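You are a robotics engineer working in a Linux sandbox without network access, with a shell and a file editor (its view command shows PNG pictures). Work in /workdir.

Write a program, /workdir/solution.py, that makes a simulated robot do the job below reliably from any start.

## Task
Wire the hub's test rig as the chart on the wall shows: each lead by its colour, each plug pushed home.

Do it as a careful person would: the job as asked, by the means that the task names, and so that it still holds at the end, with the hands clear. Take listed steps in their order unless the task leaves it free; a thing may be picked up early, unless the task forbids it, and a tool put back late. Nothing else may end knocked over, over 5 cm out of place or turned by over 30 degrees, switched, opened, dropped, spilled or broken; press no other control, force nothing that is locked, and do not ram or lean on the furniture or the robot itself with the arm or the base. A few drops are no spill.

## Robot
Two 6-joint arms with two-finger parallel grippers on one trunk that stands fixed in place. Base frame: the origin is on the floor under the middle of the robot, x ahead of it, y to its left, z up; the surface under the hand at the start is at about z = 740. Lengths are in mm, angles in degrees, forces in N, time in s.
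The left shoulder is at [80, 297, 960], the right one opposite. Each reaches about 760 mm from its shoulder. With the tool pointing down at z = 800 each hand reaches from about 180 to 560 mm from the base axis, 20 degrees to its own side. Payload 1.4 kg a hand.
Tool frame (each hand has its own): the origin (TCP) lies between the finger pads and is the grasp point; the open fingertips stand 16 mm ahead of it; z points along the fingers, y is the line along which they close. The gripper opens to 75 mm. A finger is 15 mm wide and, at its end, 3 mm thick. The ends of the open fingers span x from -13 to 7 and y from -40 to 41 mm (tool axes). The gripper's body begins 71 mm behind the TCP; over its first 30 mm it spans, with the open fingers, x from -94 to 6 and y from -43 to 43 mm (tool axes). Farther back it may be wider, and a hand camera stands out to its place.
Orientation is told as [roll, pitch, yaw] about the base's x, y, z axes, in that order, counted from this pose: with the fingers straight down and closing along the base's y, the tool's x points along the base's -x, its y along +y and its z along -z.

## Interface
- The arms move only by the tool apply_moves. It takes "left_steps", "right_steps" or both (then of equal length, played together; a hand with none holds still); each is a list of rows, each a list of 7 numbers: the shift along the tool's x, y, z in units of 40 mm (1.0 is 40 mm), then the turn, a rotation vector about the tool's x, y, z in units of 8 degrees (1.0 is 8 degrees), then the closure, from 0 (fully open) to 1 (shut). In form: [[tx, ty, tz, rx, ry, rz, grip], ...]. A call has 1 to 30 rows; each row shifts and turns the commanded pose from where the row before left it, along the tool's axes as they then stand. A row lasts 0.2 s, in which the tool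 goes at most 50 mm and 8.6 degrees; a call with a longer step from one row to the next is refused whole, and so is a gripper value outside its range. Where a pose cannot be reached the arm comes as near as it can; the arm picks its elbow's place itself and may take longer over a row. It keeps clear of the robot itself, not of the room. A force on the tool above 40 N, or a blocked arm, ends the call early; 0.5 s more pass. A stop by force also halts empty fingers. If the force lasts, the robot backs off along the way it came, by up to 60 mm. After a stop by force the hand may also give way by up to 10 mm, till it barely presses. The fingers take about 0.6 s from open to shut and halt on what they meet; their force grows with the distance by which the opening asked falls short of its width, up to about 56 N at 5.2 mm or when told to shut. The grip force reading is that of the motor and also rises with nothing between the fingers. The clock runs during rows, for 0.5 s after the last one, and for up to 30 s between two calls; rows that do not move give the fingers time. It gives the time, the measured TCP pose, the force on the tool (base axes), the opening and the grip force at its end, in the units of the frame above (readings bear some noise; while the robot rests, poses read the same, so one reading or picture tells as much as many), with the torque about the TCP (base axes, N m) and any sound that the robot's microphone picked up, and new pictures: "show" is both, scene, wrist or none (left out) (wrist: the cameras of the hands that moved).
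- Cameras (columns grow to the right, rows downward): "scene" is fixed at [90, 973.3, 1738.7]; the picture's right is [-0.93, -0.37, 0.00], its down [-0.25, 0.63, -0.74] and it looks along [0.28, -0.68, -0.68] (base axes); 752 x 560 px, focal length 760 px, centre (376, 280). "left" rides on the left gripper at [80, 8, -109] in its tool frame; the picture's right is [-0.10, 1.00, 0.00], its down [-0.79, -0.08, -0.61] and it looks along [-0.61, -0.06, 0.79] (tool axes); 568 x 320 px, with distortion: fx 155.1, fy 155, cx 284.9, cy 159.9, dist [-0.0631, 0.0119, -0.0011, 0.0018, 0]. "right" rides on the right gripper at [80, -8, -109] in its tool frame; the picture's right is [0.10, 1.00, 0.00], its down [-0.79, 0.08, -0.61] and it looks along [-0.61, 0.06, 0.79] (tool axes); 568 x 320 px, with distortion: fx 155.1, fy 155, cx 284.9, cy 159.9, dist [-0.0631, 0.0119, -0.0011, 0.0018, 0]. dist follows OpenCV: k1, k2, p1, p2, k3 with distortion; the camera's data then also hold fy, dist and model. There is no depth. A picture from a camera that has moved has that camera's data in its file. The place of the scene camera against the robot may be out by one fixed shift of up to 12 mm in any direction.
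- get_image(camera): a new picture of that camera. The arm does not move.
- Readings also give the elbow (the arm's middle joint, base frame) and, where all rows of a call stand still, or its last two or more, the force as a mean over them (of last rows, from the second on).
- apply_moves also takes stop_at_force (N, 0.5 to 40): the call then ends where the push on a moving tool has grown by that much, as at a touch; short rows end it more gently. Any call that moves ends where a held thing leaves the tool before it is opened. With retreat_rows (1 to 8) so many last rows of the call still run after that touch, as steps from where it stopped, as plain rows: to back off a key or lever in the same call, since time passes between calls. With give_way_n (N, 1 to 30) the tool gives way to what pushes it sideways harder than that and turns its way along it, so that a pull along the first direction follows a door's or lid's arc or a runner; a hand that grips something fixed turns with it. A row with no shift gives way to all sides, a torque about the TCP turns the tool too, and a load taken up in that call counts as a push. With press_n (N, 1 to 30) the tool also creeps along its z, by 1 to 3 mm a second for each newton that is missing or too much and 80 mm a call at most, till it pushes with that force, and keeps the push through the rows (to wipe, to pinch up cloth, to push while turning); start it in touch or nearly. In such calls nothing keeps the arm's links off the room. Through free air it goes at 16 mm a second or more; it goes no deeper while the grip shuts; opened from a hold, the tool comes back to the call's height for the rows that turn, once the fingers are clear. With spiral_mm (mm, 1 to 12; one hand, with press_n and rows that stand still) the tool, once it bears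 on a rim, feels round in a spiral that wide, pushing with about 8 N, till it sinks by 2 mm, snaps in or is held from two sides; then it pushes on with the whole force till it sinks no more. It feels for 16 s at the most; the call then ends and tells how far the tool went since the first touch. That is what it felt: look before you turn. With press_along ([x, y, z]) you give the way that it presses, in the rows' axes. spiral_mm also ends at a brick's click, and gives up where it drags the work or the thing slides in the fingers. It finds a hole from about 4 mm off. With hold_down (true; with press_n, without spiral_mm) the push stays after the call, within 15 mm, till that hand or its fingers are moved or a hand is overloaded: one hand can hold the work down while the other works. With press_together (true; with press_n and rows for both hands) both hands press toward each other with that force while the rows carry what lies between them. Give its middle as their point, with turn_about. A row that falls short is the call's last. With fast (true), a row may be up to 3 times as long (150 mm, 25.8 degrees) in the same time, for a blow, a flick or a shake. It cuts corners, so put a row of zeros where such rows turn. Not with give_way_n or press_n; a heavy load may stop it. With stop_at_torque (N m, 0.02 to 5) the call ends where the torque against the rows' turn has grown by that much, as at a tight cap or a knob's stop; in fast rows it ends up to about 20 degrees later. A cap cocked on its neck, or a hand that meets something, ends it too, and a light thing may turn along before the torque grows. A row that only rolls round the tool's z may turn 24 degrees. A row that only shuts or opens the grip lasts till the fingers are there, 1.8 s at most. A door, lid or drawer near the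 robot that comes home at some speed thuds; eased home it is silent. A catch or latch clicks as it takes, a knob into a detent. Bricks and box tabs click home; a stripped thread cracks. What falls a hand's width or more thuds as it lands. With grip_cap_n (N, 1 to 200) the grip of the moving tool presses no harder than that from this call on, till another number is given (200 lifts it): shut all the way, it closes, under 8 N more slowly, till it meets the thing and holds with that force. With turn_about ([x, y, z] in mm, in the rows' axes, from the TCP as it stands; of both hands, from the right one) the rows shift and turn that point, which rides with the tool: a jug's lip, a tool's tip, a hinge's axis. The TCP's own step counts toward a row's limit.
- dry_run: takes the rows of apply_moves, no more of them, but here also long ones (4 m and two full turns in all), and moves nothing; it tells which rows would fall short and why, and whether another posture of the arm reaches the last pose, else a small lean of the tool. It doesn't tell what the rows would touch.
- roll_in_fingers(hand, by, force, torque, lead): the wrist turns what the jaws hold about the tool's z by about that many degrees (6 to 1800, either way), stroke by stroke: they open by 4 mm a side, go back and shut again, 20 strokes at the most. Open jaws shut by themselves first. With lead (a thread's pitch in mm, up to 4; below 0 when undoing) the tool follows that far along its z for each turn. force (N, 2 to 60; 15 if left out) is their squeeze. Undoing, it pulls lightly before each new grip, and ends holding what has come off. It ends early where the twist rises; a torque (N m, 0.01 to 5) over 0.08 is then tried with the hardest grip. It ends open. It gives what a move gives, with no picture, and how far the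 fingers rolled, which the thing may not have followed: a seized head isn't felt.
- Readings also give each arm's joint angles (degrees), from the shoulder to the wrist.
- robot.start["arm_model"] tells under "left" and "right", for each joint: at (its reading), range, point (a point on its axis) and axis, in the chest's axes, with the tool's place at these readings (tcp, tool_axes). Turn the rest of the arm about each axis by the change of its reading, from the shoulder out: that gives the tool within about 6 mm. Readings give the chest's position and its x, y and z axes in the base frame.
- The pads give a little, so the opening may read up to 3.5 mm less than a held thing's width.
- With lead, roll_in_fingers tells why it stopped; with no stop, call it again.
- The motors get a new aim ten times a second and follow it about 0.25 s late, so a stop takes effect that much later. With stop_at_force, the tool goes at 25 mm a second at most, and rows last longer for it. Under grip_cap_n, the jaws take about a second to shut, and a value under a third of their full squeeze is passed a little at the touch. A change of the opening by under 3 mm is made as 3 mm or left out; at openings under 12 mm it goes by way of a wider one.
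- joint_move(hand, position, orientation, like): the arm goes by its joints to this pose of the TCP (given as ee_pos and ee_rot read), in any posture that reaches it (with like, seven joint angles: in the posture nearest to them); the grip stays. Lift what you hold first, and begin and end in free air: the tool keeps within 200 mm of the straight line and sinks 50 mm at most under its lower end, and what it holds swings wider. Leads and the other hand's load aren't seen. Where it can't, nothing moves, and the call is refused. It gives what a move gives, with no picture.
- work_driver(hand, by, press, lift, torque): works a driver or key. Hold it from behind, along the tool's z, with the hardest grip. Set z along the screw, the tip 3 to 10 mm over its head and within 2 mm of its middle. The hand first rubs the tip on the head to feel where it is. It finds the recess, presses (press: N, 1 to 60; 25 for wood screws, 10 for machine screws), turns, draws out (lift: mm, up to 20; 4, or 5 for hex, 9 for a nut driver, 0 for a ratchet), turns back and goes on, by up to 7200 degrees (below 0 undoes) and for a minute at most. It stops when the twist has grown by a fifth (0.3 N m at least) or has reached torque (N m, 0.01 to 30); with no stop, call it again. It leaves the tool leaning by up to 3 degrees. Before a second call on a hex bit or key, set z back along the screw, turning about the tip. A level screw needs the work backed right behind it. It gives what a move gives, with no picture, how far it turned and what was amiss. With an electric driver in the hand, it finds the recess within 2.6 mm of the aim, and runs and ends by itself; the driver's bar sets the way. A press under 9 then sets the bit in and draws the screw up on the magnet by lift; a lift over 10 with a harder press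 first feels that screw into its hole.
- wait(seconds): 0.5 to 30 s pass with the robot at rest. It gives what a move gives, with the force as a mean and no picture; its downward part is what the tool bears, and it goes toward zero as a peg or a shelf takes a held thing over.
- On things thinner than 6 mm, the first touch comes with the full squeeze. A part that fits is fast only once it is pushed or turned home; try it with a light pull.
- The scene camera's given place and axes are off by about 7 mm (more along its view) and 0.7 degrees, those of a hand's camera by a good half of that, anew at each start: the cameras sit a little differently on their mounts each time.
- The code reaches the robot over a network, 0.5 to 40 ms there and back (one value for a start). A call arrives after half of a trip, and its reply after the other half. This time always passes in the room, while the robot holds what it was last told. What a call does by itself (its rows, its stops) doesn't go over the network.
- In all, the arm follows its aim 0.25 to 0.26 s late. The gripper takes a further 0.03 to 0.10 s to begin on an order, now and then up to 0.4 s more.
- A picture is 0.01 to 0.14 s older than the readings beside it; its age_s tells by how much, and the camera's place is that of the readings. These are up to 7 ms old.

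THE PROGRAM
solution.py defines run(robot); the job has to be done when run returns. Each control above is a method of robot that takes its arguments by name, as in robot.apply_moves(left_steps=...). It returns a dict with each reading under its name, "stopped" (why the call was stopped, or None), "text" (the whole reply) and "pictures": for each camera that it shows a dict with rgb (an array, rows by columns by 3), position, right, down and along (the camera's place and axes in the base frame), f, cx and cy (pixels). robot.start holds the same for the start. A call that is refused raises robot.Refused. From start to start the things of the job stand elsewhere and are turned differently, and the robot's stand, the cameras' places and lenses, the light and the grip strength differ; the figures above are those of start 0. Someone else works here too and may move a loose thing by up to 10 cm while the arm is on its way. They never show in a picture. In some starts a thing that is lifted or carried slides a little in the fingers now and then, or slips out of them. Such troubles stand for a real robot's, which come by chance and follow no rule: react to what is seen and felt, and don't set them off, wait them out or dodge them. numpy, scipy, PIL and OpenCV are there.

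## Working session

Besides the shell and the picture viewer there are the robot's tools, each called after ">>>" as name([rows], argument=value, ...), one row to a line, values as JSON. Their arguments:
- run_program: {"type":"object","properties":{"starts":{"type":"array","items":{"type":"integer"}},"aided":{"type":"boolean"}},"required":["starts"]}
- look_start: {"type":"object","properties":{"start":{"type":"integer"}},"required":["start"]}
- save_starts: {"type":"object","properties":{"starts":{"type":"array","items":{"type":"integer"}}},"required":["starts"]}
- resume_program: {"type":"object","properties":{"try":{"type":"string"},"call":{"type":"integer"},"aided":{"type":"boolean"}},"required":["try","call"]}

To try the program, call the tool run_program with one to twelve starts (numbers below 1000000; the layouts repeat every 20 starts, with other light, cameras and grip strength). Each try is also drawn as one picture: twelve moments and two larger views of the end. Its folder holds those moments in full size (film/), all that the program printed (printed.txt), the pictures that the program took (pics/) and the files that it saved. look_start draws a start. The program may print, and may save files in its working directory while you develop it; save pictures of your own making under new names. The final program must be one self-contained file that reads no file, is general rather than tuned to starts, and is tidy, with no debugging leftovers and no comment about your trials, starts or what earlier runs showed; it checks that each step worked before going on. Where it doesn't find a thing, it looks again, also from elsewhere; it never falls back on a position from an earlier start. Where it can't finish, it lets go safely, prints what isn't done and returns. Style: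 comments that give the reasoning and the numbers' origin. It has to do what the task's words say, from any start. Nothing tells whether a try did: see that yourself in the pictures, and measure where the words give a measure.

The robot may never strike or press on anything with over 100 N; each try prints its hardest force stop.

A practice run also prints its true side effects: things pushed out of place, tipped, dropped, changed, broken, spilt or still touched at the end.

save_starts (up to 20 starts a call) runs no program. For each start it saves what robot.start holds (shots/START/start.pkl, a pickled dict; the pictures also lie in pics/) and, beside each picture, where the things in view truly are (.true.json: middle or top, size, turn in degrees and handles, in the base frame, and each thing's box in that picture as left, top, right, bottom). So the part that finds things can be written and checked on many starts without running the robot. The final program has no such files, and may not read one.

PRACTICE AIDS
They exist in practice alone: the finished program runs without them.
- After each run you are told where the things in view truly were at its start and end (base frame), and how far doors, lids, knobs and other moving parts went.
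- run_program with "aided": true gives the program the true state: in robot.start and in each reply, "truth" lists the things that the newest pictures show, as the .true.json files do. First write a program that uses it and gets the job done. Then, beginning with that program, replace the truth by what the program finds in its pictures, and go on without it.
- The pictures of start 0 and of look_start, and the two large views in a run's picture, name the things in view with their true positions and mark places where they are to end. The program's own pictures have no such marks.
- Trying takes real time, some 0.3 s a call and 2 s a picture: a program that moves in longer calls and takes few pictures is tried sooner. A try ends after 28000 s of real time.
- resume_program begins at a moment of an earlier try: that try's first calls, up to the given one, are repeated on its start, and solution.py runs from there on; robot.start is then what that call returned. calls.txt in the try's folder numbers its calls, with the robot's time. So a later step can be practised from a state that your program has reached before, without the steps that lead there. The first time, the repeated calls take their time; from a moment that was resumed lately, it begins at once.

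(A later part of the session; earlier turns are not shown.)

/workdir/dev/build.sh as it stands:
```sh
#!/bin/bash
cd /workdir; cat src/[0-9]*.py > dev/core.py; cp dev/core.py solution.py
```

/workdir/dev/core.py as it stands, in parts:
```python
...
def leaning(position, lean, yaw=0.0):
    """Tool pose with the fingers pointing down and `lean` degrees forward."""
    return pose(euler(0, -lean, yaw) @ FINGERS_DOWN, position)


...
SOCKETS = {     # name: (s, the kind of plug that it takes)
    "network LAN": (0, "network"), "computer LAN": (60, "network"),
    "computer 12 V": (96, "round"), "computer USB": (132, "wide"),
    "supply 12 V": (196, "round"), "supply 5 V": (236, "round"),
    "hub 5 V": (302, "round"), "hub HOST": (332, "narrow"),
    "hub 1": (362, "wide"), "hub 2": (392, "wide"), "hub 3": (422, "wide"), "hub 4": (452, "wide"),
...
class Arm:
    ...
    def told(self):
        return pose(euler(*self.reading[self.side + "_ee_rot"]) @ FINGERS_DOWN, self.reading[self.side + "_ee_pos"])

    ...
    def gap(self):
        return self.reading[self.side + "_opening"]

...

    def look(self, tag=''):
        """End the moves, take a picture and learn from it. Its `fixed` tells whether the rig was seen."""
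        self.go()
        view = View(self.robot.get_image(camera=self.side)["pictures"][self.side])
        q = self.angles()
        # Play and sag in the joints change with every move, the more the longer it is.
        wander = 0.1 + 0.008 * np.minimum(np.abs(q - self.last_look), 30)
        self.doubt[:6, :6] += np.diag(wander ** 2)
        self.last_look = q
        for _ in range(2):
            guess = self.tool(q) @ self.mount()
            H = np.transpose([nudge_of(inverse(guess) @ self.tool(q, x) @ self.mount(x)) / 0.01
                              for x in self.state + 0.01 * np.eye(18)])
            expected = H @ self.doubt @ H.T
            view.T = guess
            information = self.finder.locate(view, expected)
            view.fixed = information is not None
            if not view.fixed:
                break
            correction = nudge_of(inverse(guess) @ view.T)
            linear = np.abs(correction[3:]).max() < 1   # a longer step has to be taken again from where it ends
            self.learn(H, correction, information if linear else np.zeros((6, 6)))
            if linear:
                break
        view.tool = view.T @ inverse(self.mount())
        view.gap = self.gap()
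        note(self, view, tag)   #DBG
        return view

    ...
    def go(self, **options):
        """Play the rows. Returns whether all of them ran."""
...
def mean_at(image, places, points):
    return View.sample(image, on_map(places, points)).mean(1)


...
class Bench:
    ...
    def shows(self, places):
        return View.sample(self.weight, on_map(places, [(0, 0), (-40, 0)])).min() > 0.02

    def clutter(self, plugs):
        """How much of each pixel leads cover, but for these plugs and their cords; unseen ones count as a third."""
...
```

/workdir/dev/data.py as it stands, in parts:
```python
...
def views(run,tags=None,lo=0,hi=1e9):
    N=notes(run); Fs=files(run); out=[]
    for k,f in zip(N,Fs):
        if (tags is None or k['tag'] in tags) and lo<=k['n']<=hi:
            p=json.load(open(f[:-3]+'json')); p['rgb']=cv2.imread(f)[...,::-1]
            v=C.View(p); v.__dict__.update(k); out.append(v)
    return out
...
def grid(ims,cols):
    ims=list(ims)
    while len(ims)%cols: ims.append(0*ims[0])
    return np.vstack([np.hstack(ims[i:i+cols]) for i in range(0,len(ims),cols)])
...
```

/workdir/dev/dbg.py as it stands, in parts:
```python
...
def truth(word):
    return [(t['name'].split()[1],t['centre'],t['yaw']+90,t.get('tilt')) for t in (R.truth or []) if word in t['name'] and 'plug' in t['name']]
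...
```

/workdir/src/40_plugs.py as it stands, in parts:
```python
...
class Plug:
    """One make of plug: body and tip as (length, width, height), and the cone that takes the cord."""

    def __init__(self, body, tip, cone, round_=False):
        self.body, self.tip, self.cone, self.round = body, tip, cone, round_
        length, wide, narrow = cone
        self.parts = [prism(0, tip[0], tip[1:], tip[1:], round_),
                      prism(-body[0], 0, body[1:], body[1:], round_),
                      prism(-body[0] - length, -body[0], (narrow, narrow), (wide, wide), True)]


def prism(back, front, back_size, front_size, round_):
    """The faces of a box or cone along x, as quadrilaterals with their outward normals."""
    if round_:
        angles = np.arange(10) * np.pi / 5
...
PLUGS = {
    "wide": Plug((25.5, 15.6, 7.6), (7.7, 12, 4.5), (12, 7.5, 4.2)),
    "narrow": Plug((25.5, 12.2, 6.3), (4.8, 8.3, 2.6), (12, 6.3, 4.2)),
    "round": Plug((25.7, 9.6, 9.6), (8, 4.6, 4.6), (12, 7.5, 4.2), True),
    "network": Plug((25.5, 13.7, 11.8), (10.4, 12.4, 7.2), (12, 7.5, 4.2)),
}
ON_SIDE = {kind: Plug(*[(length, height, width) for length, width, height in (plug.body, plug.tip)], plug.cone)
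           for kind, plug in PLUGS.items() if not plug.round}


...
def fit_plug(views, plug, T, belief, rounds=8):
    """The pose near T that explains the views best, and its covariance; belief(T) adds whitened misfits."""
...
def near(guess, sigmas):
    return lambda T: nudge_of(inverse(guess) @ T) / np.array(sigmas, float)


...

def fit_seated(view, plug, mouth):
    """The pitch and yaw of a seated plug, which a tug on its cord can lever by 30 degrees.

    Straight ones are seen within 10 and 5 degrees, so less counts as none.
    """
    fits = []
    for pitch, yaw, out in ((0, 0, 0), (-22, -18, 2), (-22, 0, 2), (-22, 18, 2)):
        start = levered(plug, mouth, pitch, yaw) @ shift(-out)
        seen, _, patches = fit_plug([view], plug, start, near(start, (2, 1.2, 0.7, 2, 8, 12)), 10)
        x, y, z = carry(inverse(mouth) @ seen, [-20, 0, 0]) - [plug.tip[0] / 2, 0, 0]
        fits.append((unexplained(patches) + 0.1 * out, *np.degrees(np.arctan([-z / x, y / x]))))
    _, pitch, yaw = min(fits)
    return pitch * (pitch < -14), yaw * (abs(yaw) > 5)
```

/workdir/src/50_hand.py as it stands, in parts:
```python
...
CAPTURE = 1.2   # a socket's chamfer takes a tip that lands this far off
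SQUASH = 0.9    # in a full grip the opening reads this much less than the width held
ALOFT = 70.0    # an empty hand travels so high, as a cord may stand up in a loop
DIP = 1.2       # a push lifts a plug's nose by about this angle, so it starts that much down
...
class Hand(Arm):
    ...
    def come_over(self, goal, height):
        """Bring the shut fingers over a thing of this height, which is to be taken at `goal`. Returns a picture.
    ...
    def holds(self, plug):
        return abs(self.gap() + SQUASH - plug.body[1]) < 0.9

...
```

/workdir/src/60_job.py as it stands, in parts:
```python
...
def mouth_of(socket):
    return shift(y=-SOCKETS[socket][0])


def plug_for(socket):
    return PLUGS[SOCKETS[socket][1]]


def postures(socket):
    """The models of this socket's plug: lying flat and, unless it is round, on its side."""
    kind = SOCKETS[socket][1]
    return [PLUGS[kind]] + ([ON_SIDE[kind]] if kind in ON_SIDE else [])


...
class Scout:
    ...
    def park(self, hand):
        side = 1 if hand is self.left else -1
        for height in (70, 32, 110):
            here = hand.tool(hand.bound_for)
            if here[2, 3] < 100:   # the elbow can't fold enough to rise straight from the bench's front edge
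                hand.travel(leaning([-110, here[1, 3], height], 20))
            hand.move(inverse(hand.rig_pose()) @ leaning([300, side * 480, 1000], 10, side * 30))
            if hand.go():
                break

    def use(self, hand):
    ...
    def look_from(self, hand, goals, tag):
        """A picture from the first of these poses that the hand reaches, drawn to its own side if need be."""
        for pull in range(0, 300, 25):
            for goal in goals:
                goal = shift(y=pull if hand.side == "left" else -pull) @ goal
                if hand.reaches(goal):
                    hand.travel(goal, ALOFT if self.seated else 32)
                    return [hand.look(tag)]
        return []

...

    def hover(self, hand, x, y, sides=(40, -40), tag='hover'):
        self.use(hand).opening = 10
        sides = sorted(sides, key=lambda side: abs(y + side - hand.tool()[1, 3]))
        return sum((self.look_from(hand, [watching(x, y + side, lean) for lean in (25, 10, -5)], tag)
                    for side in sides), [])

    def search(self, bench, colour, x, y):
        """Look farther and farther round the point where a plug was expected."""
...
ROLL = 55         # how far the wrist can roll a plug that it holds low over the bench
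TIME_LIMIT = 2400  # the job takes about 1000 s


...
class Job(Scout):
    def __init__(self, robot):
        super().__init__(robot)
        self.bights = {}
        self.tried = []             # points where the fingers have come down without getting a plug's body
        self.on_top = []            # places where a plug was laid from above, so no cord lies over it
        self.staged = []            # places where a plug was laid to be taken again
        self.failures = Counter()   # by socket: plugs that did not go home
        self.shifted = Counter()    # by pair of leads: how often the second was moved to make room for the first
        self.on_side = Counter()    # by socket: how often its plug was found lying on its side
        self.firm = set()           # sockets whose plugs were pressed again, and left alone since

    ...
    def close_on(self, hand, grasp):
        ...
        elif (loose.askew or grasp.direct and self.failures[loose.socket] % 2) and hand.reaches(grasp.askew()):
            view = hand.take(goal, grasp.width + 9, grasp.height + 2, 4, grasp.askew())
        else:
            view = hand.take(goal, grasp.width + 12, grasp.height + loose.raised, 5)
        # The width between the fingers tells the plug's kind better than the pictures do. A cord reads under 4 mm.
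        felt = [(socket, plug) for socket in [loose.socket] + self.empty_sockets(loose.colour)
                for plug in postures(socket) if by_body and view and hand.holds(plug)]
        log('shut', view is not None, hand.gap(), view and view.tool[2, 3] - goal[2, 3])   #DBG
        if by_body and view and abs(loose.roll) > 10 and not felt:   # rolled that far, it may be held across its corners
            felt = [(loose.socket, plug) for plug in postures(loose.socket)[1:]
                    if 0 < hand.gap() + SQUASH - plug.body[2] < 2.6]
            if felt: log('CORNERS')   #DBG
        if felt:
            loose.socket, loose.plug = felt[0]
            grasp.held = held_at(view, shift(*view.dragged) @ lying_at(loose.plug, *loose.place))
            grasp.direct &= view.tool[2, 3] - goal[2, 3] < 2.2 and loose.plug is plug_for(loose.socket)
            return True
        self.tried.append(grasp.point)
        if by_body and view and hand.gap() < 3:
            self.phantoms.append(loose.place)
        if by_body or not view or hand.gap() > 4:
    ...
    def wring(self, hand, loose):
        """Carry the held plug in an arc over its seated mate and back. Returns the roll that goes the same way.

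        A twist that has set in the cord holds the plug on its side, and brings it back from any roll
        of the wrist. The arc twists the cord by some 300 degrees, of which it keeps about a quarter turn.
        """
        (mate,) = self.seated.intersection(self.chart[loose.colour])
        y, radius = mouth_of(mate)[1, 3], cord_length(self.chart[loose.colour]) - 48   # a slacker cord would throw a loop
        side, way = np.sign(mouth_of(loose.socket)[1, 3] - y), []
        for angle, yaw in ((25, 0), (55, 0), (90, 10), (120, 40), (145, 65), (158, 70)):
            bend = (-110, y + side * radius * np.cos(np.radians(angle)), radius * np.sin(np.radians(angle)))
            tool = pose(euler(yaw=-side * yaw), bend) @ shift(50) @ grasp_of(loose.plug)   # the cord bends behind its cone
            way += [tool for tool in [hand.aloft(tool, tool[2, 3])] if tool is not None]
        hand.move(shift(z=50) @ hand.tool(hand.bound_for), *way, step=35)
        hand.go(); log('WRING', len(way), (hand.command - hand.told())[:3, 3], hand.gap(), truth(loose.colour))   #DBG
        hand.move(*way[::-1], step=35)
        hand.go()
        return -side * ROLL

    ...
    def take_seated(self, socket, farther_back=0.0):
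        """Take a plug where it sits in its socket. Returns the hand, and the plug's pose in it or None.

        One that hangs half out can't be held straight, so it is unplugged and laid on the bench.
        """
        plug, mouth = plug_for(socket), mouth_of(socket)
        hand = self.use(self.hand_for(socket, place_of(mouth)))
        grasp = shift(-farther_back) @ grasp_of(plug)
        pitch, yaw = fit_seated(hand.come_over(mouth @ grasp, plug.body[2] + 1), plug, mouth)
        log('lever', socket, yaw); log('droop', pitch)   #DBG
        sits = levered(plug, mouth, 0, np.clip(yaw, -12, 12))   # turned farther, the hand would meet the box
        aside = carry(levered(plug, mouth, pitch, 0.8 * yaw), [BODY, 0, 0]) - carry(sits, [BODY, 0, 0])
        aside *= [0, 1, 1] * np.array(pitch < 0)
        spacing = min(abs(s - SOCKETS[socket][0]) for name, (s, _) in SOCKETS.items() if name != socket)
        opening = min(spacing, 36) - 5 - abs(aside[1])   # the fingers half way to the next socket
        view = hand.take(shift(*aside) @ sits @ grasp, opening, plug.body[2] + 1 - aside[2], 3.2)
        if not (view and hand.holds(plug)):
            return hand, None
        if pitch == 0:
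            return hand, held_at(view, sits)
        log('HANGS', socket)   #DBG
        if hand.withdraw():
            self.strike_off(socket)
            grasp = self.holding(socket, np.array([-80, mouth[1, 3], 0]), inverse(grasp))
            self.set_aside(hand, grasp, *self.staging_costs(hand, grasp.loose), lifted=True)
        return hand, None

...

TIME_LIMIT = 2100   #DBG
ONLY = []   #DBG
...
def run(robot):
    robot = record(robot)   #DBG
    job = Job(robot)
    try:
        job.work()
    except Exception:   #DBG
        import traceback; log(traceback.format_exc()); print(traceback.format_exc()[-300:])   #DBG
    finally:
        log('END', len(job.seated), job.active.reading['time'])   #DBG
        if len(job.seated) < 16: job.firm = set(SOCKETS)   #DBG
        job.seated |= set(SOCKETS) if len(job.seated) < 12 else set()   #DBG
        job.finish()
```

```bash
cd /workdir; python3 - <<'EOF'
p='src/40_plugs.py'
s=open(p).read()
s=s.replace('''    """One make of plug: body and tip as (length, width, height), and the cone that takes the cord."""

    def __init__(self, body, tip, cone, round_=False):
        self.body, self.tip, self.cone, self.round = body, tip, cone, round_
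''','''    """One make of plug, as measured in the pictures and with the fingers.

    Body and tip are (length, width, height), and the cone that takes the cord is
    (length, widest, narrowest). `reads` is the opening of a full grip on the body.
    """

    def __init__(self, body, tip, cone, reads, round_=False):
        self.body, self.tip, self.cone, self.reads, self.round = body, tip, cone, reads, round_
''')
s=s.replace('''    "wide": Plug((25.5, 15.6, 7.6), (7.7, 12, 4.5), (12, 7.5, 4.2)),
    "narrow": Plug((25.5, 12.2, 6.3), (4.8, 8.3, 2.6), (12, 6.3, 4.2)),
    "round": Plug((25.7, 9.6, 9.6), (8, 4.6, 4.6), (12, 7.5, 4.2), True),
    "network": Plug((25.5, 13.7, 11.8), (10.4, 12.4, 7.2), (12, 7.5, 4.2)),
}
ON_SIDE = {kind: Plug(*[(length, height, width) for length, width, height in (plug.body, plug.tip)], plug.cone)
           for kind, plug in PLUGS.items() if not plug.round}
''','''    "wide": Plug((25.5, 15.6, 7.6), (7.7, 12, 4.5), (12, 7.5, 4.2), 14.75),
    "narrow": Plug((25.5, 12.2, 6.3), (4.8, 8.3, 2.6), (12, 6.3, 4.2), 11.25),
    "round": Plug((25.7, 9.6, 9.6), (8, 4.6, 4.6), (12, 7.5, 4.2), 8.65, True),
    "network": Plug((25.5, 13.7, 11.8), (10.4, 12.4, 7.2), (12, 7.5, 4.2), 12.85),
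}
ON_SIDE = {kind: PLUGS[kind].on_side(reads) for kind, reads in (("wide", 7.55), ("narrow", 5.85), ("network", 11.05))}
''')
s=s.replace('''(wide, wide), True)]

''','''(wide, wide), True)]

    def on_side(self, reads):
        return Plug(*[(length, height, width) for length, width, height in (self.body, self.tip)], self.cone, reads)

''',1)
s=s.replace("def fit_seated(view, plug, mouth):","def fit_seated(views, plug, mouth):").replace("seen, _, patches = fit_plug([view], plug, start, near(start, (2, 1.2","seen, _, patches = fit_plug(views, plug, start, near(start, (2, 1.2")
open(p,'w').write(s)

p='src/50_hand.py'
s=open(p).read()
s=s.replace("SQUASH = 0.9    # in a full grip the opening reads this much less than the width held\n","")
s=s.replace("return abs(self.gap() + SQUASH - plug.body[1]) < 0.9","return abs(self.gap() - plug.reads) < 0.85")
open(p,'w').write(s)

p='src/60_job.py'
s=open(p).read()
a=s.index("        if by_body and view and abs(loose.roll) > 10 and not felt:")
b=s.index("        if felt:\n            loose.socket, loose.plug = felt[0]")
s=s[:a]+'''        if by_body and view and not felt and 0 < hand.gap() - plug_for(loose.socket).reads < 2.6:
            # Unless another cord is caught too, the plug is rolled half way and held across its corners.
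            if abs(loose.roll) > 10 or mean_at(loose.bench.clutter([loose]), grasp.point, AROUND)[0] < 0.03:
                felt = [(loose.socket, plug) for plug in postures(loose.socket)[1:]]
            log('CORNERS', len(felt))   #DBG
'''+s[b:]
s=s.replace("TIME_LIMIT = 2400  # the job takes about 1000 s\n","AROUND = grid(range(-10, 8), range(-14, 15))   # what open fingers enclose, round their middle\nTIME_LIMIT = 3600   # in seconds; the job takes about 1100 unless the cords tangle\n")
s=s.replace("TIME_LIMIT = 2100   #DBG","TIME_LIMIT = 2600   #DBG")
s=s.replace('''        pitch, yaw = fit_seated(hand.come_over(mouth @ grasp, plug.body[2] + 1), plug, mouth)
''','''        views = [hand.come_over(mouth @ grasp, plug.body[2] + 1)]
        pitch, yaw = fit_seated(views, plug, mouth)
        if pitch:   # from behind, a cord that crosses the plug can make it seem to hang
            log('suspect', socket, pitch, yaw)   #DBG
            for side in (45, -45):
                views += self.look_from(hand, [leaning([-62, mouth[1, 3] + side, 34], 22)], 'aside')
            pitch, yaw = fit_seated(views, plug, mouth)
''')
open(p,'w').write(s)
EOF
bash dev/build.sh; grep -n SQUASH src/*; cd dev; cat > lever4.py <<'EOF'
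from data import *
import re
# run socket n : fit with the view above and the nearest inspect views
for a in sys.argv[1:]:
    run,socket,n=a.split(':'); n=int(n)
    plug,mouth=C.plug_for(socket),C.mouth_of(socket)
    ab=[v for v in views(run,['above'],n-8,n+1)][-1:]
    ins=[v for v in views(run,['inspect'],n-420,n+420) if abs(v.T[1,3]-mouth[1,3])<110]
    for v in ins: print('  ',v.n,round(v.T[1,3]-mouth[1,3]),np.round(C.fit_seated([v],plug,mouth),1),np.round(C.fit_seated(ab+[v],plug,mouth),1))
    print(a,np.round(C.fit_seated(ab,plug,mouth),1),'all',np.round(C.fit_seated(ab+ins,plug,mouth),1))
EOF
python3 lever4.py "037_start129:hub 5 V:1710"; grep -h -E "lever|AGAIN" ../runs/031_start68/out.txt | grep -E "tester C" ; grep -h -E "lever|AGAIN" ../runs/031_start97/out.txt | grep -E "tester B"
```

```text
   1343 44 [-0.  0.] [-0. -0.]
   1346 -89 [-0.  21.8] [-0. -0.]
   1552 43 [-0.  0.] [-0. -0.]
   1555 -90 [-0.  27.1] [-0. -0.]
037_start129:hub 5 V:1710 [-20.6  -0. ] all [-0. -0.]
659 lever tester C -6.98
665 AGAIN tester C MISSED 0.00
850 lever tester C -4.44
856 AGAIN tester C MISSED 0.00
879 lever tester C -3.74
885 AGAIN tester C MISSED 0.00
908 lever tester C -5.43
914 AGAIN tester C MISSED 0.00
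1368 lever tester C -1.41
1376 AGAIN tester C False 0.25
1206 lever tester B 8.80
1214 AGAIN tester B False 1.96
```

```bash
cd /workdir/dev; sed -i 's/n-420,n+420/n-int(os.environ.get("W",420)),n+int(os.environ.get("W",420))/' lever4.py; W=60 python3 lever4.py "031_start68:tester C:659" "031_start68:tester C:850" "031_start68:tester C:879" "031_start97:tester B:1206"
```

```text
   640 109 [ 0. -0.] [ 0.  -6.1]
   642 8 [ 0. -0.] [  0.  -10.1]
   644 -91 [-17.8 -20.5] [-23.8 -25.9]
031_start68:tester C:659 [-26.3 -27.5] all [-0.  -6.3]
   844 110 [ 0. -0.] [ 0. -0.]
   846 8 [ 0. -0.] [ 0. -0.]
   848 -92 [-21.  -23.4] [-24.1 -26. ]
   859 -90 [-20.3 -22.9] [-23.4 -25.6]
   861 8 [ 0. -0.] [ 0. -0.]
   863 109 [ 0. -0.] [ 0. -0.]
   888 -91 [-19.6 -22.3] [-23.2 -25.4]
   890 8 [ 0. -0.] [ 0. -0.]
   892 108 [ 0. -0.] [ 0. -0.]
031_start68:tester C:850 [-27.1 -27.8] all [ 0. -0.]
   844 110 [ 0. -0.] [ 0. -0.]
   846 8 [ 0. -0.] [ 0. -0.]
   848 -92 [-21.  -23.4] [-24.3 -26.2]
   859 -90 [-20.3 -22.9] [-23.3 -25.5]
   861 8 [ 0. -0.] [ 0.  -6.5]
   863 109 [ 0. -0.] [ 0. -0.]
   888 -91 [-19.6 -22.3] [-23.5 -25.7]
   890 8 [ 0. -0.] [ 0. -0.]
   892 108 [ 0. -0.] [ 0. -0.]
   930 -91 [ 0.  10.5] [ 0. -0.]
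   932 8 [ 0. -0.] [ 0. -0.]
   934 109 [ 0.  -8.1] [ 0. -0.]
031_start68:tester C:879 [-27.6 -28.2] all [ 0. -0.]
   1252 -35 [-18.2   0. ] [-0.   6.9]
   1254 68 [-17.5  -0. ] [-0. -0.]
031_start97:tester B:1206 [-19.2  16.1] all [-21.5   0. ]
```

```bash
cd /workdir; python3 - <<'EOF'
p='src/40_plugs.py'
s=open(p).read()
s=s.replace("def fit_seated(views, plug, mouth):","def fit_seated(view, plug, mouth):").replace("seen, _, patches = fit_plug(views, plug, start, near(start, (2, 1.2","seen, _, patches = fit_plug([view], plug, start, near(start, (2, 1.2")
open(p,'w').write(s)
p='src/60_job.py'
s=open(p).read()
a=s.index("        views = [hand.come_over(mouth @ grasp, plug.body[2] + 1)]")
b=s.index("        log('lever', socket, yaw)")
s=s[:a]+'''        pitch, yaw = fit_seated(hand.come_over(mouth @ grasp, plug.body[2] + 1), plug, mouth)
        self.drooped[socket] += pitch < 0
        if pitch < 0 and self.drooped[socket] % 2 == 0:   # if it still looks so once put in anew, a cord across it deceives
            pitch = yaw = 0.0
'''+s[b:]
s=s.replace('''        self.firm = set()  ''','''        self.drooped = Counter()    # by socket: how often its plug seemed to hang half out
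        self.firm = set()  ''')
open(p,'w').write(s)
EOF
bash dev/build.sh; cd dev; for s in 128 130 132 135 137; do python3 story.py 037 $s | grep -vE "^[0-9]+ [A-Za-z0-9]+/? \([-0-9,]+\) [LR]( c0.[0-9])? g[0-9.]+( tp?)* tpP! DONE@[0-9]+\.*( END.*)?$" | grep -v "ROOM.* g[0-9.]* >([-0-9,]*)$" | cut -c1-170; done
```

```text
== 128
194 hub4/ (-129,-517,121)
198 LIFT (-56 10 True 3.06 [-101.19 -566.12  114.81]) (5 9) HIGH R[-44/10r] c2.4~ g11.3
228 tB (-94,-566,-59) R[-164/-5] c1.7 g1.2 >(-95,-546,-59)
257 hub4 (-83,-538,-48) R c2.5 HIGH
287 hub4 (-83,-538,-49) R[-152/10] c1.9 g1.6 >(-108,-390,-49)
308 tB/ (-193,-463,-74) R[-56/-5] c1.3 g2.0 >(-193,-463,-74)?
331 tB/ (-192,-463,-73) R[-44/-5] c1.3 g3.9 >(-198,-444,-73)
346 hub4/ (-139,-409,-66) R[-13/10] c1.2 g14.8 >(-80,-368,-20)
403 tB (-223,-481,-114) R[-13/25r] c1.0 g10.9 >(-170,-551,-55)
416 tB (-173,-557,-78) R[-13/25] c1.0 g10.9 >(-80,-605,-20)
514 netLAN/ (-125,-129,-19) L~ <522 reach> g12.9h3 >(-80,-58,-19)
692 sup12V/ (-27,-115,0) L[-56/10] c1.2 g1.6 >(-110,-137,0)
== 130
68 tA/ (-121,-419,0)
195 hub4/ (-121,-567,-1) R[-13/25] c1.0 g14.8 >(-65,-485,-1)^
300 tD (-48,-649,-67) R[-44/25] c1.4 g0.4 >(-65,-641,-20)
354 netLAN/ (-155,-107,10) L[-13/10] c1.1 g13.0 >(-80,-37,10)
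526 sup12V/ (-187,-59,-37)
530 LIFT (-80 -5 False 1.28 [-228.27   21.14  -39.93]) (15 27) g2.2 LAND ([-108.9  -137.77   -0.15] [-110.    -98.      0.15]) [-188.58  -98.59  -32.  ]
576 pc12V (-64,-136,44) L c1.8 g0.0
594 pc12V (-55,-134,89) L[-44/25r] c3.0 g1.1 >(-101,-287,89)^
617 pc12V (-132,-257,79) L[-44/-5] c2.1~ g1.4h3 >(-114,-324,76)
638 pc12V (-139,-344,-88) L~ g4.0
650 pc12V (-163,-285,121) L[-13/25r] c1.6~ g8.6h3 >(-95,-179,55)^
== 132
380 pcUSB/ (-136,-308,4) L g14.6h3 >(-80,-238,4)
441 hubHOST (-154,-373,-71) R[-13/25] c0.9 g11.1 >(-125,-368,-20)
542 pc12V (-48,-30,-14)
546 LIFT (-56 10 False 3.93 [-102.74  -17.94   -7.51]) (5) g1.6 LAND ([-110. -138.    0.]) [-168.71 -139.55  -30.57]
592 pc12V (-149,-131,134) L[-13/25r] c1.1~ g8.6 >(-95,-96,55)
607 pc12V (-102,-98,93) L[-13/25] c1.1~ g8.6 >(-65,-96,20)
624 pc12V (-79,-89,74) L g8.6 t FAIL(g8.6) w6 >(-95,-132,0)^
== 135
140 hub4/ (-143,-536,26) R[-13/25] c1.1 g14.6 >(-80,-466,20)^
264 netLAN/ (-153,-116,-32) L[-13/25] c1.0 g13.0 >(-80,-70,-20)
410 sup5V/ (-50,-358,-41)
412 LIFT (-188 10 False 0.67 [-198.12 -273.76   57.69]) (27 27) g1.9 LAND ([ -80.   -349.    -41.31] [ -99.77 -376.87  -37.17]) [-227.64 -263.16  -26.31]
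439 sup5V/ (-83,-263,-37)
441 LIFT (-188 10 True 0.67 [-223.79 -236.81 -116.24]) (27 27) g0.0 LAND ([ -91.18 -331.01  -36.96] [-100.   -381.     -2.24]) [-231.67 -303.85  -26.31]
468 sup5V/ (-93,-255,-29)
470 LIFT (-188 -5 True 0.71 [-236.14 -239.47 -112.52]) (27 27) g0.0 LAND ([ -93.77 -321.68  -28.84] [-100.   -381.     -7.52]) [-236.49 -305.1   -32.  ]
497 sup5V/ (-102,-250,-27) L[-92/-5] c1.6 g1.2 >(-121,-243,-27)
514 sup5V/ (-116,-236,-22) L[-68/-5] c1.5 g1.2 >(-147,-173,-22)
593 sup12V/ (-75,-46,-38)
595 LIFT (-188 10 True 0.50 [-205.21   77.8   -89.19]) (27 27) g0.0 LAND ([-110.   -146.    -38.19] [ -85.45 -114.73  -37.86]) [-239.72  -24.61  -30.57]
622 sup12V/ (-76,-44,-40)
624 LIFT (-176 10 True 0.55 [-211.07   61.58  -90.88]) (27 27) g1.9 LAND ([ -70.   -226.    -39.88] [-110.38 -134.94  -83.73]) [-205.33 -122.86  -30.57]
645 sup12V/ (-48,-190,-15)
647 LIFT (-140 10 False 0.83 [-175.27 -123.5   -14.04]) (9 22) g1.6 LAND ([ -80.74 -137.15  -15.2 ] [-70.   -90.    -2.04]) [-206.47  -70.75  -26.31]
698 pc12V (-100,-78,83) L~ g8.4 tp t tpPP!L DONE@876................ END 16 1130.90
== 137
214 tB (-113,-594,-60) R[-80/10] c1.5 g1.9 >(-157,-553,-60)
235 tB (-157,-555,-62) R c1.3 g11.2h2 t tp tpP! DONE@298
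311 tD (-167,-604,-109) R[-13/25r] c1.4~ g11.2 >(-110,-641,-85)
551 sup12V/ (-143,-72,-2)
553 LIFT (-116 -5 False 1.06 [-258.57  -70.14    1.5 ]) (27 20) g2.2 LAND ([-110.  -138.    -1.5] [-110.    -99.11   -2.35]) [-224.57 -135.87  -32.  ]
584 pc12V (-97,-138,-8) L c0.6 g18.0
604 pc12V (-109,-138,-3) L c0.7 g8.7h3 >(-80,-96,-3)
619 sup12V/ (-96,-142,-52) L c1.3 g8.4 t tpP! DONE@739
659 pc12V (-117,-89,91) L[-13/25r] c1.0~ g8.7 >(-110,-96,55)
678 pc12V (-119,-94,94) L[-13/25r] c1.0~ g8.7 >(-80,-96,55)
697 pc12V (-83,-97,71) L g8.7 t tp tpPP!L DONE@846................ END 16 1098.60
```

```bash
cd /workdir; cat src/10_geometry.py src/20_rig.py
```

```text
import copy
import itertools
from collections import Counter

import cv2
import numpy as np
from PIL import Image, ImageDraw, ImageFont
from scipy.optimize import least_squares, linear_sum_assignment
from scipy.spatial.transform import Rotation

# ------------------------------------------------------------------ geometry
# Poses are 4 x 4 matrices, lengths are mm and angles degrees. The "rig frame"
# has its origin in the middle of the first socket, x into the boxes' common
# front, y to the left and z up.

FINGERS_DOWN = np.diag([-1.0, 1.0, -1.0])


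def pose(rotation=None, position=(0, 0, 0)):
    T = np.eye(4)
    T[:3, :3] = np.eye(3) if rotation is None else rotation
    T[:3, 3] = position
    return T


def turn(vector):
    """Rotation matrix of a rotation vector in degrees."""
    return cv2.Rodrigues(np.radians(np.asarray(vector, float)))[0]


def turn_of(rotation):
    return Rotation.from_matrix(rotation[:3, :3]).as_rotvec(degrees=True)


def nudge(x):
    """The pose that shifts by x[:3] and turns by the rotation vector x[3:6]."""
    return pose(turn(x[3:6]), x[:3])


def nudge_of(T):
    return np.r_[T[:3, 3], turn_of(T)]


def shift(x=0.0, y=0.0, z=0.0):
    return pose(position=(x, y, z))


def inverse(T):
    return pose(T[:3, :3].T, -T[:3, :3].T @ T[:3, 3])


def carry(T, points):
    return np.asarray(points, float) @ T[:3, :3].T + T[:3, 3]


def euler(roll=0.0, pitch=0.0, yaw=0.0):
    return Rotation.from_euler("xyz", [roll, pitch, yaw], degrees=True).as_matrix()


def leaning(position, lean, yaw=0.0):
    """Tool pose with the fingers pointing down and `lean` degrees forward."""
    return pose(euler(0, -lean, yaw) @ FINGERS_DOWN, position)


def heading(T):
    """Which way a pose's x axis points, seen from above."""
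    return np.degrees(np.arctan2(T[1, 0], T[0, 0]))


def blur(image, sigma):
    return cv2.GaussianBlur(image, (0, 0), sigma)


def grid(*axes):
    return np.array(list(itertools.product(*axes)), float)


class View:
    """A picture together with its lens and the pose T of its camera."""

    def __init__(self, picture):
        self.rgb = picture["rgb"].astype(np.float32)
        self.grey = self.rgb @ np.float32([0.4, 0.45, 0.15])
        self.focal = np.array([picture["f"], picture.get("fy", picture["f"])], float)
        self.centre = np.array([picture["cx"], picture["cy"]], float)
        self.dist = np.array(picture.get("dist", np.zeros(5)), float)
        axes = np.array([picture[k] for k in ("right", "down", "along")], float).T
        self.told = pose(Rotation.from_matrix(axes).as_matrix(), picture["position"])
        self.T = self.told

    def project(self, points, T=None):
        """Pixels of points; those behind or far beside the lens land far outside."""
        T = self.T if T is None else T
        q = (np.asarray(points, float) - T[:3, 3]) @ T[:3, :3]
        depth = np.maximum(q[..., 2], 1e-3)
        x, y = np.clip(q[..., 0] / depth, -4, 4), np.clip(q[..., 1] / depth, -4, 4)
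        k1, k2, p1, p2, k3 = self.dist
        r2 = x * x + y * y
        k = 1 + r2 * (k1 + r2 * (k2 + r2 * k3))
        u = x * k + 2 * p1 * x * y + p2 * (r2 + 2 * x * x)
        v = y * k + 2 * p2 * x * y + p1 * (r2 + 2 * y * y)
        return np.stack([u, v], -1) * self.focal + self.centre

    def rays(self, pixels):
        matrix = np.array([[self.focal[0], 0, self.centre[0]], [0, self.focal[1], self.centre[1]], [0, 0, 1]])
        flat = cv2.undistortPoints(np.asarray(pixels, float).reshape(-1, 1, 2), matrix, self.dist)[:, 0]
        return np.c_[flat, np.ones(len(flat))] @ self.T[:3, :3].T

    def on_level(self, pixels, z):
        rays = self.rays(pixels)
        return self.T[:3, 3] + rays * ((z - self.T[2, 3]) / rays[:, 2])[:, None]

    def inside(self, pixels, margin=2):
        size = np.array(self.grey.shape[::-1])
        return np.all((pixels > margin) & (pixels < size - 1 - margin), axis=-1)

    @staticmethod
    def sample(image, pixels):
        pixels = pixels.astype(np.float32)
        return cv2.remap(image, pixels[..., 0], pixels[..., 1], cv2.INTER_LINEAR, borderMode=cv2.BORDER_REPLICATE)


# ------------------------------------------------------------------- the rig
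# The rig's make: five boxes screwed to one plate, their fronts flush and all
# sockets in one row. The numbers were measured from close pictures (good to
# 0.2 mm); "s" is the distance to the right of the first socket, so y = -s.

BENCH_HEIGHT = 740.0   # over the floor, as the robot's description gives it
BENCH = -47.4   # the bench top lies this far under the row of sockets

SOCKETS = {     # name: (s, the kind of plug that it takes)
    "network LAN": (0, "network"), "computer LAN": (60, "network"),
    "computer 12 V": (96, "round"), "computer USB": (132, "wide"),
    "supply 12 V": (196, "round"), "supply 5 V": (236, "round"),
    "hub 5 V": (302, "round"), "hub HOST": (332, "narrow"),
    "hub 1": (362, "wide"), "hub 2": (392, "wide"), "hub 3": (422, "wide"), "hub 4": (452, "wide"),
    "tester A": (533, "narrow"), "tester B": (569, "narrow"),
    "tester C": (605, "narrow"), "tester D": (641, "narrow"),
}
MOUTHS = {"network": (13.2, 9.4), "round": (6.2, 6.2), "wide": (13.0, 5.4), "narrow": (9.2, 3.4)}
FRONTS = [      # left, right, bottom, top, grey of the paint, grey of the print
    (-22, 24, -43, 38, 180, 35), (41, 152, -43, 49, 46, 200), (172, 260, -43, 78, 85, 205),
    (283.5, 470, -15, 39, 118, 35), (503, 669, -43, 79, 60, 205),
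]
DISPLAYS = [(180.2, 254.0, 34.1, 57.9), (520.0, 653.5, 34.1, 57.9)]
LABELS = [      # text, middle (s, z), width, height
    ("NETWORK", 0.23, 31.46, 39.6, 5.7), ("LAN", 0.58, 17.61, 23.8, 8.6),
    ("TEST COMPUTER", 96.87, 41.47, 97.4, 8.4), ("LAN", 60.37, 17.63, 23.9, 8.7),
    ("12 V", 96.34, 17.84, 25.1, 8.7), ("USB", 131.98, 17.78, 24.3, 8.8),
    ("POWER SUPPLY", 217.45, 71.51, 78.0, 7.1), ("12 V", 196.28, 17.69, 25.1, 8.7),
    ("5 V", 236.11, 17.61, 23.3, 11.0), ("DESK HUB", 376.93, 31.52, 67.0, 9.3),
    ("5 V", 302.0, 17.64, 23.4, 10.9), ("HOST", 332.1, 17.64, 25.2, 6.5),
    ("1", 360.79, 17.6, 5.3, 10.9), ("2", 391.49, 17.71, 7.9, 10.9),
    ("3", 421.54, 17.67, 7.7, 10.9), ("4", 451.59, 17.53, 9.1, 11.1),
    ("LOAD TESTER", 586.41, 71.49, 90.3, 9.5), ("A", 532.5, 17.42, 10.9, 11.2),
    ("B", 568.62, 17.67, 9.6, 10.9), ("C", 604.49, 17.71, 10.0, 11.0), ("D", 640.58, 17.66, 9.6, 10.8),
]
HUB = (15, -377, 20)   # the middle of what shows of the hub from above and before it
STRIP = (-70.0, 720.0, -60.0, 120.0)   # the part of the front plane that is looked at


def draw_front():
    """The rig's front as a grey drawing, 4 pixels to the mm."""
    image = np.full((int(4 * (STRIP[3] - STRIP[2])), int(4 * (STRIP[1] - STRIP[0]))), 120, np.float32)
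    s = STRIP[0] + (np.arange(image.shape[1]) + 0.5) / 4
    z = STRIP[3] - (np.arange(image.shape[0]) + 0.5) / 4

    def paint(cover, grey):
        image[:] += np.clip(cover, 0, 1) * (grey - image)

    def box(left, right, bottom, top):
        across = np.clip(4 * np.minimum(s - left, right - s) + 0.5, 0, 1)
        return np.outer(np.clip(4 * np.minimum(z - bottom, top - z) + 0.5, 0, 1), across)

    for *edges, grey, _ in FRONTS:
        paint(box(*edges), grey)
    for left, right, bottom, top in DISPLAYS:
        paint(box(left - 1, right + 1, bottom - 1, top + 1), 35)
        paint(box(left, right, bottom, top), 133)
    for at, kind in SOCKETS.values():
        for rim, grey in ((0.9, 105), (0, 35)):
            w, h = np.array(MOUTHS[kind]) / 2 + rim
            disc = 4 * (w - np.hypot(s - at, z[:, None])) + 0.5
            paint(disc if kind == "round" else box(at - w, at + w, -h, h), grey)
    font = ImageFont.load_default(100)
    for text, at, level, width, height in LABELS:
        sheet = Image.new("L", (1100, 160))
        ImageDraw.Draw(sheet).text((20, 10), text, 255, font, stroke_width=3)
        word = np.asarray(sheet.crop(sheet.getbbox()), np.float32) / 255
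        u = ((s - at) / width + 0.5) * word.shape[1] + 9.5
        v = ((level - z) / height + 0.5) * word.shape[0] + 9.5
        cover = View.sample(blur(np.pad(word, 10), 2), np.stack(np.meshgrid(u, v), -1))
        paint(cover, next(f[5] for f in FRONTS if f[0] < at < f[1]))
    return image


def landmarks():
    """Small patches of the front (left, right, bottom, top) that fix a camera well."""
    patches = []
    for _, at, level, width, height in LABELS:
        pieces = max(1, round(width / 30))
        cuts = at + np.linspace(-1, 1, pieces + 1) * (width / 2 + (4 if width < 12 else 1.5))
        patches += [(a, b, level - height / 2 - 2, level + height / 2 + 2) for a, b in zip(cuts, cuts[1:])]
    for left, right, bottom, top in DISPLAYS:
        patches += [(left - 4, left + 12, bottom - 4, top + 4), (right - 12, right + 4, bottom - 4, top + 4)]
    return patches


class RigFinder:
    """Finds where a camera is from the print on the rig's front.

    The picture is redrawn as the front would look from straight ahead if the
    camera's guessed pose were right. Where patches of the drawing turn up in
    it tells how the pose has to be corrected; this is done from coarse to fine.
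    """

    def __init__(self):
        self.drawing = draw_front()
        self.scaled = {}
        self.fine = landmarks()
        self.coarse = [(-22, 24, -10, 38), (41, 152, -10, 49), (172, 260, -10, 78), (283, 365, -15, 39),
                       (345, 410, -15, 39), (385, 470, -15, 39), (503, 590, -10, 79), (582, 669, -10, 79)]

    def _scale(self, mm):
        if mm not in self.scaled:
            s = np.arange(STRIP[0], STRIP[1], mm)
            z = np.arange(STRIP[3], STRIP[2], -mm)
            S, Z = np.meshgrid(s, z)
            pixels = np.stack([4 * (S - STRIP[0]) - 0.5, 4 * (STRIP[3] - Z) - 0.5], -1)
            self.scaled[mm] = np.stack([0 * S, -S, Z], -1), View.sample(blur(self.drawing, 4 * mm), pixels)
        return self.scaled[mm]

    def matches(self, view, patches, mm, reach, least):
        """For each patch that is found: its place on the rig, its pixel and its likeness."""
        plane, drawing = self._scale(mm)
        pixels = view.project(plane)
        seen = view.inside(pixels)
        strip = view.sample(view.grey, pixels)
        places, found, likeness = [], [], []
        pad = int(reach / mm)
        for left, right, bottom, top in patches:
            u0, u1 = int((left - STRIP[0]) / mm), int((right - STRIP[0]) / mm) + 2
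            v0, v1 = int((STRIP[3] - top) / mm), int((STRIP[3] - bottom) / mm) + 2
            a, b = max(u0 - pad, 0), max(v0 - pad, 0)
            if not seen[b:v1 + pad, a:u1 + pad].any():
                continue
            score = cv2.matchTemplate(strip[b:v1 + pad, a:u1 + pad], drawing[v0:v1, u0:u1], cv2.TM_CCOEFF_NORMED)
            _, best, _, (i, j) = cv2.minMaxLoc(score)
            if best < least or not (0 < i < score.shape[1] - 1 and 0 < j < score.shape[0] - 1):
                continue
            if not seen[b + j:b + j + v1 - v0, a + i:a + i + u1 - u0].all():
                continue
            across, down = peak(score[j, i - 1:i + 2]), peak(score[j - 1:j + 2, i])
            middle = plane[(v0 + v1) // 2, (u0 + u1) // 2]
            places.append(middle)
            found.append(middle - mm * np.array([0, a + i + across - u0, b + j + down - v0]))
            likeness.append(best)
        return np.reshape(places, (-1, 3)), view.project(np.reshape(found, (-1, 3))), np.array(likeness)

    def locate(self, view, doubt):
        """Correct view.T, whose error (a nudge) has the covariance `doubt`.

        Returns the information matrix of what was seen, or None, with view.T
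        left as it was, if too few landmarks agree.
        """
        guess = view.T
        whiten = np.linalg.inv(np.linalg.cholesky(doubt))
        stages = [(self.fine, 1.0, 8, 0.6, 1.0), (self.fine, 0.6, 3, 0.7, 0.2)]
        if np.trace(doubt[:3, :3]) > 6 ** 2:
            stages = [(self.coarse, 2.0, 50, 0.5, 3.0), (self.coarse, 2.0, 20, 0.5, 2.0)] + stages[:1] + stages
        for patches, mm, reach, least, noise in stages:
            places, pixels, _ = self.matches(view, patches, mm, reach, least)
            if len(places) < 2:
                view.T = guess
                return None
            start = view.T

            def misfit(x):
                error = (view.project(places, start @ nudge(x)) - pixels) / noise
                error /= (1 + (error ** 2).sum(1, keepdims=True) / 4) ** 0.35   # lets wrong matches count little
                return np.r_[error.ravel(), whiten @ nudge_of(inverse(guess) @ start @ nudge(x))]

            fit = least_squares(misfit, np.zeros(6), x_scale=[1, 1, 1, 0.2, 0.2, 0.2], method="lm")
            view.T = start @ nudge(fit.x)
        agree = np.linalg.norm(view.project(places) - pixels, axis=1) < 0.5
        view.landmarks = int(agree.sum())
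        if agree.sum() < 6 or agree.mean() < 0.6:
            view.T = guess
            return None
        seen = fit.jac[:-6][np.repeat(agree, 2)]
        return seen.T @ seen

    def mouth_likeness(self, view, socket):
        """How well a picture shows this socket's empty mouth (1 at best), or None where it is out of sight."""
        s, kind = SOCKETS[socket]
        plane, drawing = self._scale(0.6)
        w, h = np.array(MOUTHS[kind]) / 2 + 3.5
        u0, u1 = int((s - w - STRIP[0]) / 0.6), int((s + w - STRIP[0]) / 0.6) + 2
        v0, v1 = int((STRIP[3] - h) / 0.6), int((STRIP[3] + h) / 0.6) + 2
        pixels = view.project(plane[v0 - 1:v1 + 1, u0 - 1:u1 + 1])
        if not view.inside(pixels).all() or view.sample(hand_mask(view), pixels).max() > 0.1:
            return None
        return cv2.matchTemplate(view.sample(view.grey, pixels), drawing[v0:v1, u0:u1], cv2.TM_CCOEFF_NORMED).max()

    def discover(self, view):
        """Find view.T for a camera that faces the rig from some 300 mm. Returns whether it was found.

        The hub, the one large yellow thing with that print, gives the first guess.
        """
        hue, colour, light = cv2.split(cv2.cvtColor(blur(view.rgb, 1).astype(np.uint8), cv2.COLOR_RGB2HSV))
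        yellow = (hue > 14) & (hue < 34) & (colour > 120) & (light > 50)
        _, _, stats, middles = cv2.connectedComponentsWithStats(yellow.astype(np.uint8))
        for blob in 1 + np.argsort(-stats[1:, cv2.CC_STAT_AREA])[:4]:
            view.T = view.told
            ray = view.rays(middles[blob])[0]
            for distance in (300, 250, 360, 420) if ray[0] > 0.3 else ():
                view.T = pose(view.told[:3, :3], np.array(HUB) - ray * distance / ray[0])
                if self.locate(view, np.diag([40, 40, 40, 5, 5, 5]) ** 2) is not None and view.landmarks >= 9:
                    return True
        return False


def peak(three):
    """Where a parabola through three neighbouring values peaks."""
    return 0.5 * (three[0] - three[2]) / min(three[0] - 2 * three[1] + three[2], -1e-9)


# ------------------------------------------------------------------ the chart
# It hangs on the wall behind the rig and draws the five boxes with a stub under
# each socket, in the colour of the lead that belongs there.

WALL = 155.0   # behind the fronts
STUBS = np.array([39.5, 93, 125, 157, 214, 249, 308, 335, 361.5, 388, 415, 441.5, 513.5, 545.5, 577.5, 609.5])   # s
STUB_LEVEL = 275.0
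# Each lead's ink, as the logarithm of its red, green and blue over the paper's. The leads are done in this
# order: those with a wide span lie close to the rig, which leaves the most room for those that wait behind.
LEADS = {"red": (-0.17, -1.09, -1.15), "green": (-1.06, -0.35, -0.84), "purple": (-0.51, -0.89, -0.18),
         "blue": (-1.12, -0.64, -0.05), "orange": (0.01, -0.48, -1.12), "grey": (-0.38, -0.34, -0.27),
         "white": (0.09, 0.10, 0.12), "black": (-1.35, -1.34, -1.30)}


def read_chart(view):
    """Each lead's two sockets, the left one first, or None where the picture leaves a doubt."""
    image = np.log(blur(view.rgb, 0.8) + 4)

    def inks_at(s, z):
        return view.sample(image, view.project(np.stack(np.broadcast_arrays(WALL, -s, z), -1)))

    paper = np.percentile(inks_at(np.arange(20, 630, 3.0), np.arange(180, 250, 3.0)[:, None]), 70, axis=(0, 1))
    # The camera's pose is good to some 10 mm here, so the row of stubs is tried with its ends and its level shifted.
    left, right, up = grid(range(-20, 21, 2), range(-20, 21, 2), range(-15, 16, 3)).T[..., None]
    inks = inks_at(STUBS + left + (right - left) * (STUBS - STUBS[0]) / np.ptp(STUBS), STUB_LEVEL + up) - paper
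    misfits = np.linalg.norm(inks[:, :, None] - np.array(list(LEADS.values())), axis=3)
    # The right one of these rows shows each ink twice.
    best = min(misfits, key=lambda misfit: np.tile(misfit, 2)[linear_sum_assignment(np.tile(misfit, 2))].sum())
    read_chart.best, read_chart.inks = best, inks[(misfits == best).all((1, 2)).argmax()]   #DBG
    chart = {colour: tuple(name for name, ink in zip(SOCKETS, best.argmin(1)) if ink == k)
             for k, colour in enumerate(LEADS)}
    makes = (["network", "network"], ["round", "round"], ["narrow", "wide"])
    fitting = all(sorted(SOCKETS[name][1] for name in pair) in makes for pair in chart.values())
    return chart if fitting and best.min(1).max() < 0.45 else None   # two inks lie 0.57 apart or more
```

```bash
cd /workdir; cat > src/00_head.py <<'EOF'
"""Wires the hub's test rig as the chart on the wall shows.

1. The hand cameras find the rig by the print on its front. Every later picture
   of that print corrects the arm's readings, which are off by several degrees.
2. The chart is read: which two sockets each colour joins.
3. Lead by lead, a plug is found on a map of the bench, taken by its body,
   brought before its socket, felt into it and pushed until its catch snaps.
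   Plugs that lie badly, or where a cord is going to hang, are moved first.
4. All sockets are looked at, and every plug is pushed once more. Whatever has
   come out in the meantime is put in again.
"""
EOF
python3 - <<'EOF'
p='src/60_job.py'
s=open(p).read()
s=s.replace("""        hand.go(); log('WRING', len(way), (hand.command - hand.told())[:3, 3], hand.gap(), truth(loose.colour))   #DBG
""","""        hand.go()
        log('WRING', len(way), (hand.command - hand.told())[:3, 3], hand.gap(), truth(loose.colour))   #DBG
""")
s=s.replace("""    except Exception:   #DBG
""","""    except robot.Refused as refusal:
        print("Not done: the robot refused a move, so the work ends here: %s" % refusal)
    except Exception:   #DBG
""")
s=s.replace("""        if len(job.seated) < 16: job.firm = set(SOCKETS)   #DBG
        job.seated |= set(SOCKETS) if len(job.seated) < 12 else set()   #DBG
""","")
s=s.replace("""TIME_LIMIT = 2600   #DBG
ONLY = []   #DBG
FORCE = []   #DBG


""","""TIME_LIMIT = 2600   #DBG
ONLY = []   #DBG
FORCE = []   #DBG
""")
open(p,'w').write(s)
EOF
cat > dev/final.py <<'EOF'
import glob,re
s=''.join(open(f).read() for f in sorted(glob.glob('/workdir/src/[0-9]*.py')))
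s=''.join(l for l in s.splitlines(True) if not l.rstrip().endswith('#DBG'))
tags="above|down|shut|lay|standoff|far|back|touch|probe|push|survey|scan|chart|search|inspect|hover"
s=re.sub(r"look\('(%s)'\)"%tags,"look()",s)
s=re.sub(r", '(%s)'\)"%tags,")",s)
for a,b in ((", tag='')",")"),(", tag='hover')",")"),(", tag)",")"),("look(tag)","look()")): s=s.replace(a,b)
assert not re.search(r"\btag\b|DBG|\blog\('|\blog\(\"|truth|ONLY|FORCE",s), re.findall(r".*(?:\btag\b|DBG|\blog\('|truth|ONLY|FORCE).*",s)
s=s.rstrip('\n')+'\n'
open('/workdir/dev/final_solution.py','w').write(s)
print(len(s.splitlines()),'lines; longest',max(map(len,s.splitlines())))
EOF
python3 dev/final.py; python3 -m pyflakes dev/final_solution.py; python3 -m pycodestyle --max-line-length=130 dev/final_solution.py | head; python3 -c "import ast;ast.parse(open('dev/final_solution.py').read())"; grep -n "'" dev/final_solution.py | grep -v '"""' | grep -v "#" | grep -E "'[a-z]+'" ; awk 'length>120' dev/final_solution.py | wc -l; tail -32 dev/final_solution.py
```

```text
2222 lines; longest 125
22
        for _ in range(8):
            for colour in LEADS:
                self.wire(colour)
            self.inspect()
            if len(self.seated) == len(SOCKETS):
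                if self.firm == self.seated:
                    return
                for socket in SOCKETS if self.active is self.left else reversed(SOCKETS):
                    if socket not in self.firm:
                        self.press_again(socket)
            if self.active.reading["time"] > TIME_LIMIT:
                return

    def finish(self):
        self.active.grip(max(self.active.opening, self.active.gap() + 10))
        self.park(self.active)
        for colour, sockets in (self.chart or {}).items():
            for socket in sockets:
                if socket not in self.seated:
                    print("Not done: the %s lead is not in %s." % (colour, socket))
                elif socket not in self.firm:
                    print("Not checked: the %s lead is in %s, but may not be right home." % (colour, socket))


def run(robot):
    job = Job(robot)
    try:
        job.work()
    except robot.Refused as refusal:
        print("Not done: the robot refused a move, so the work ends here: %s" % refusal)
    finally:
        job.finish()
python3.13: No module named pyflakes
python3.13: No module named pycodestyle
```

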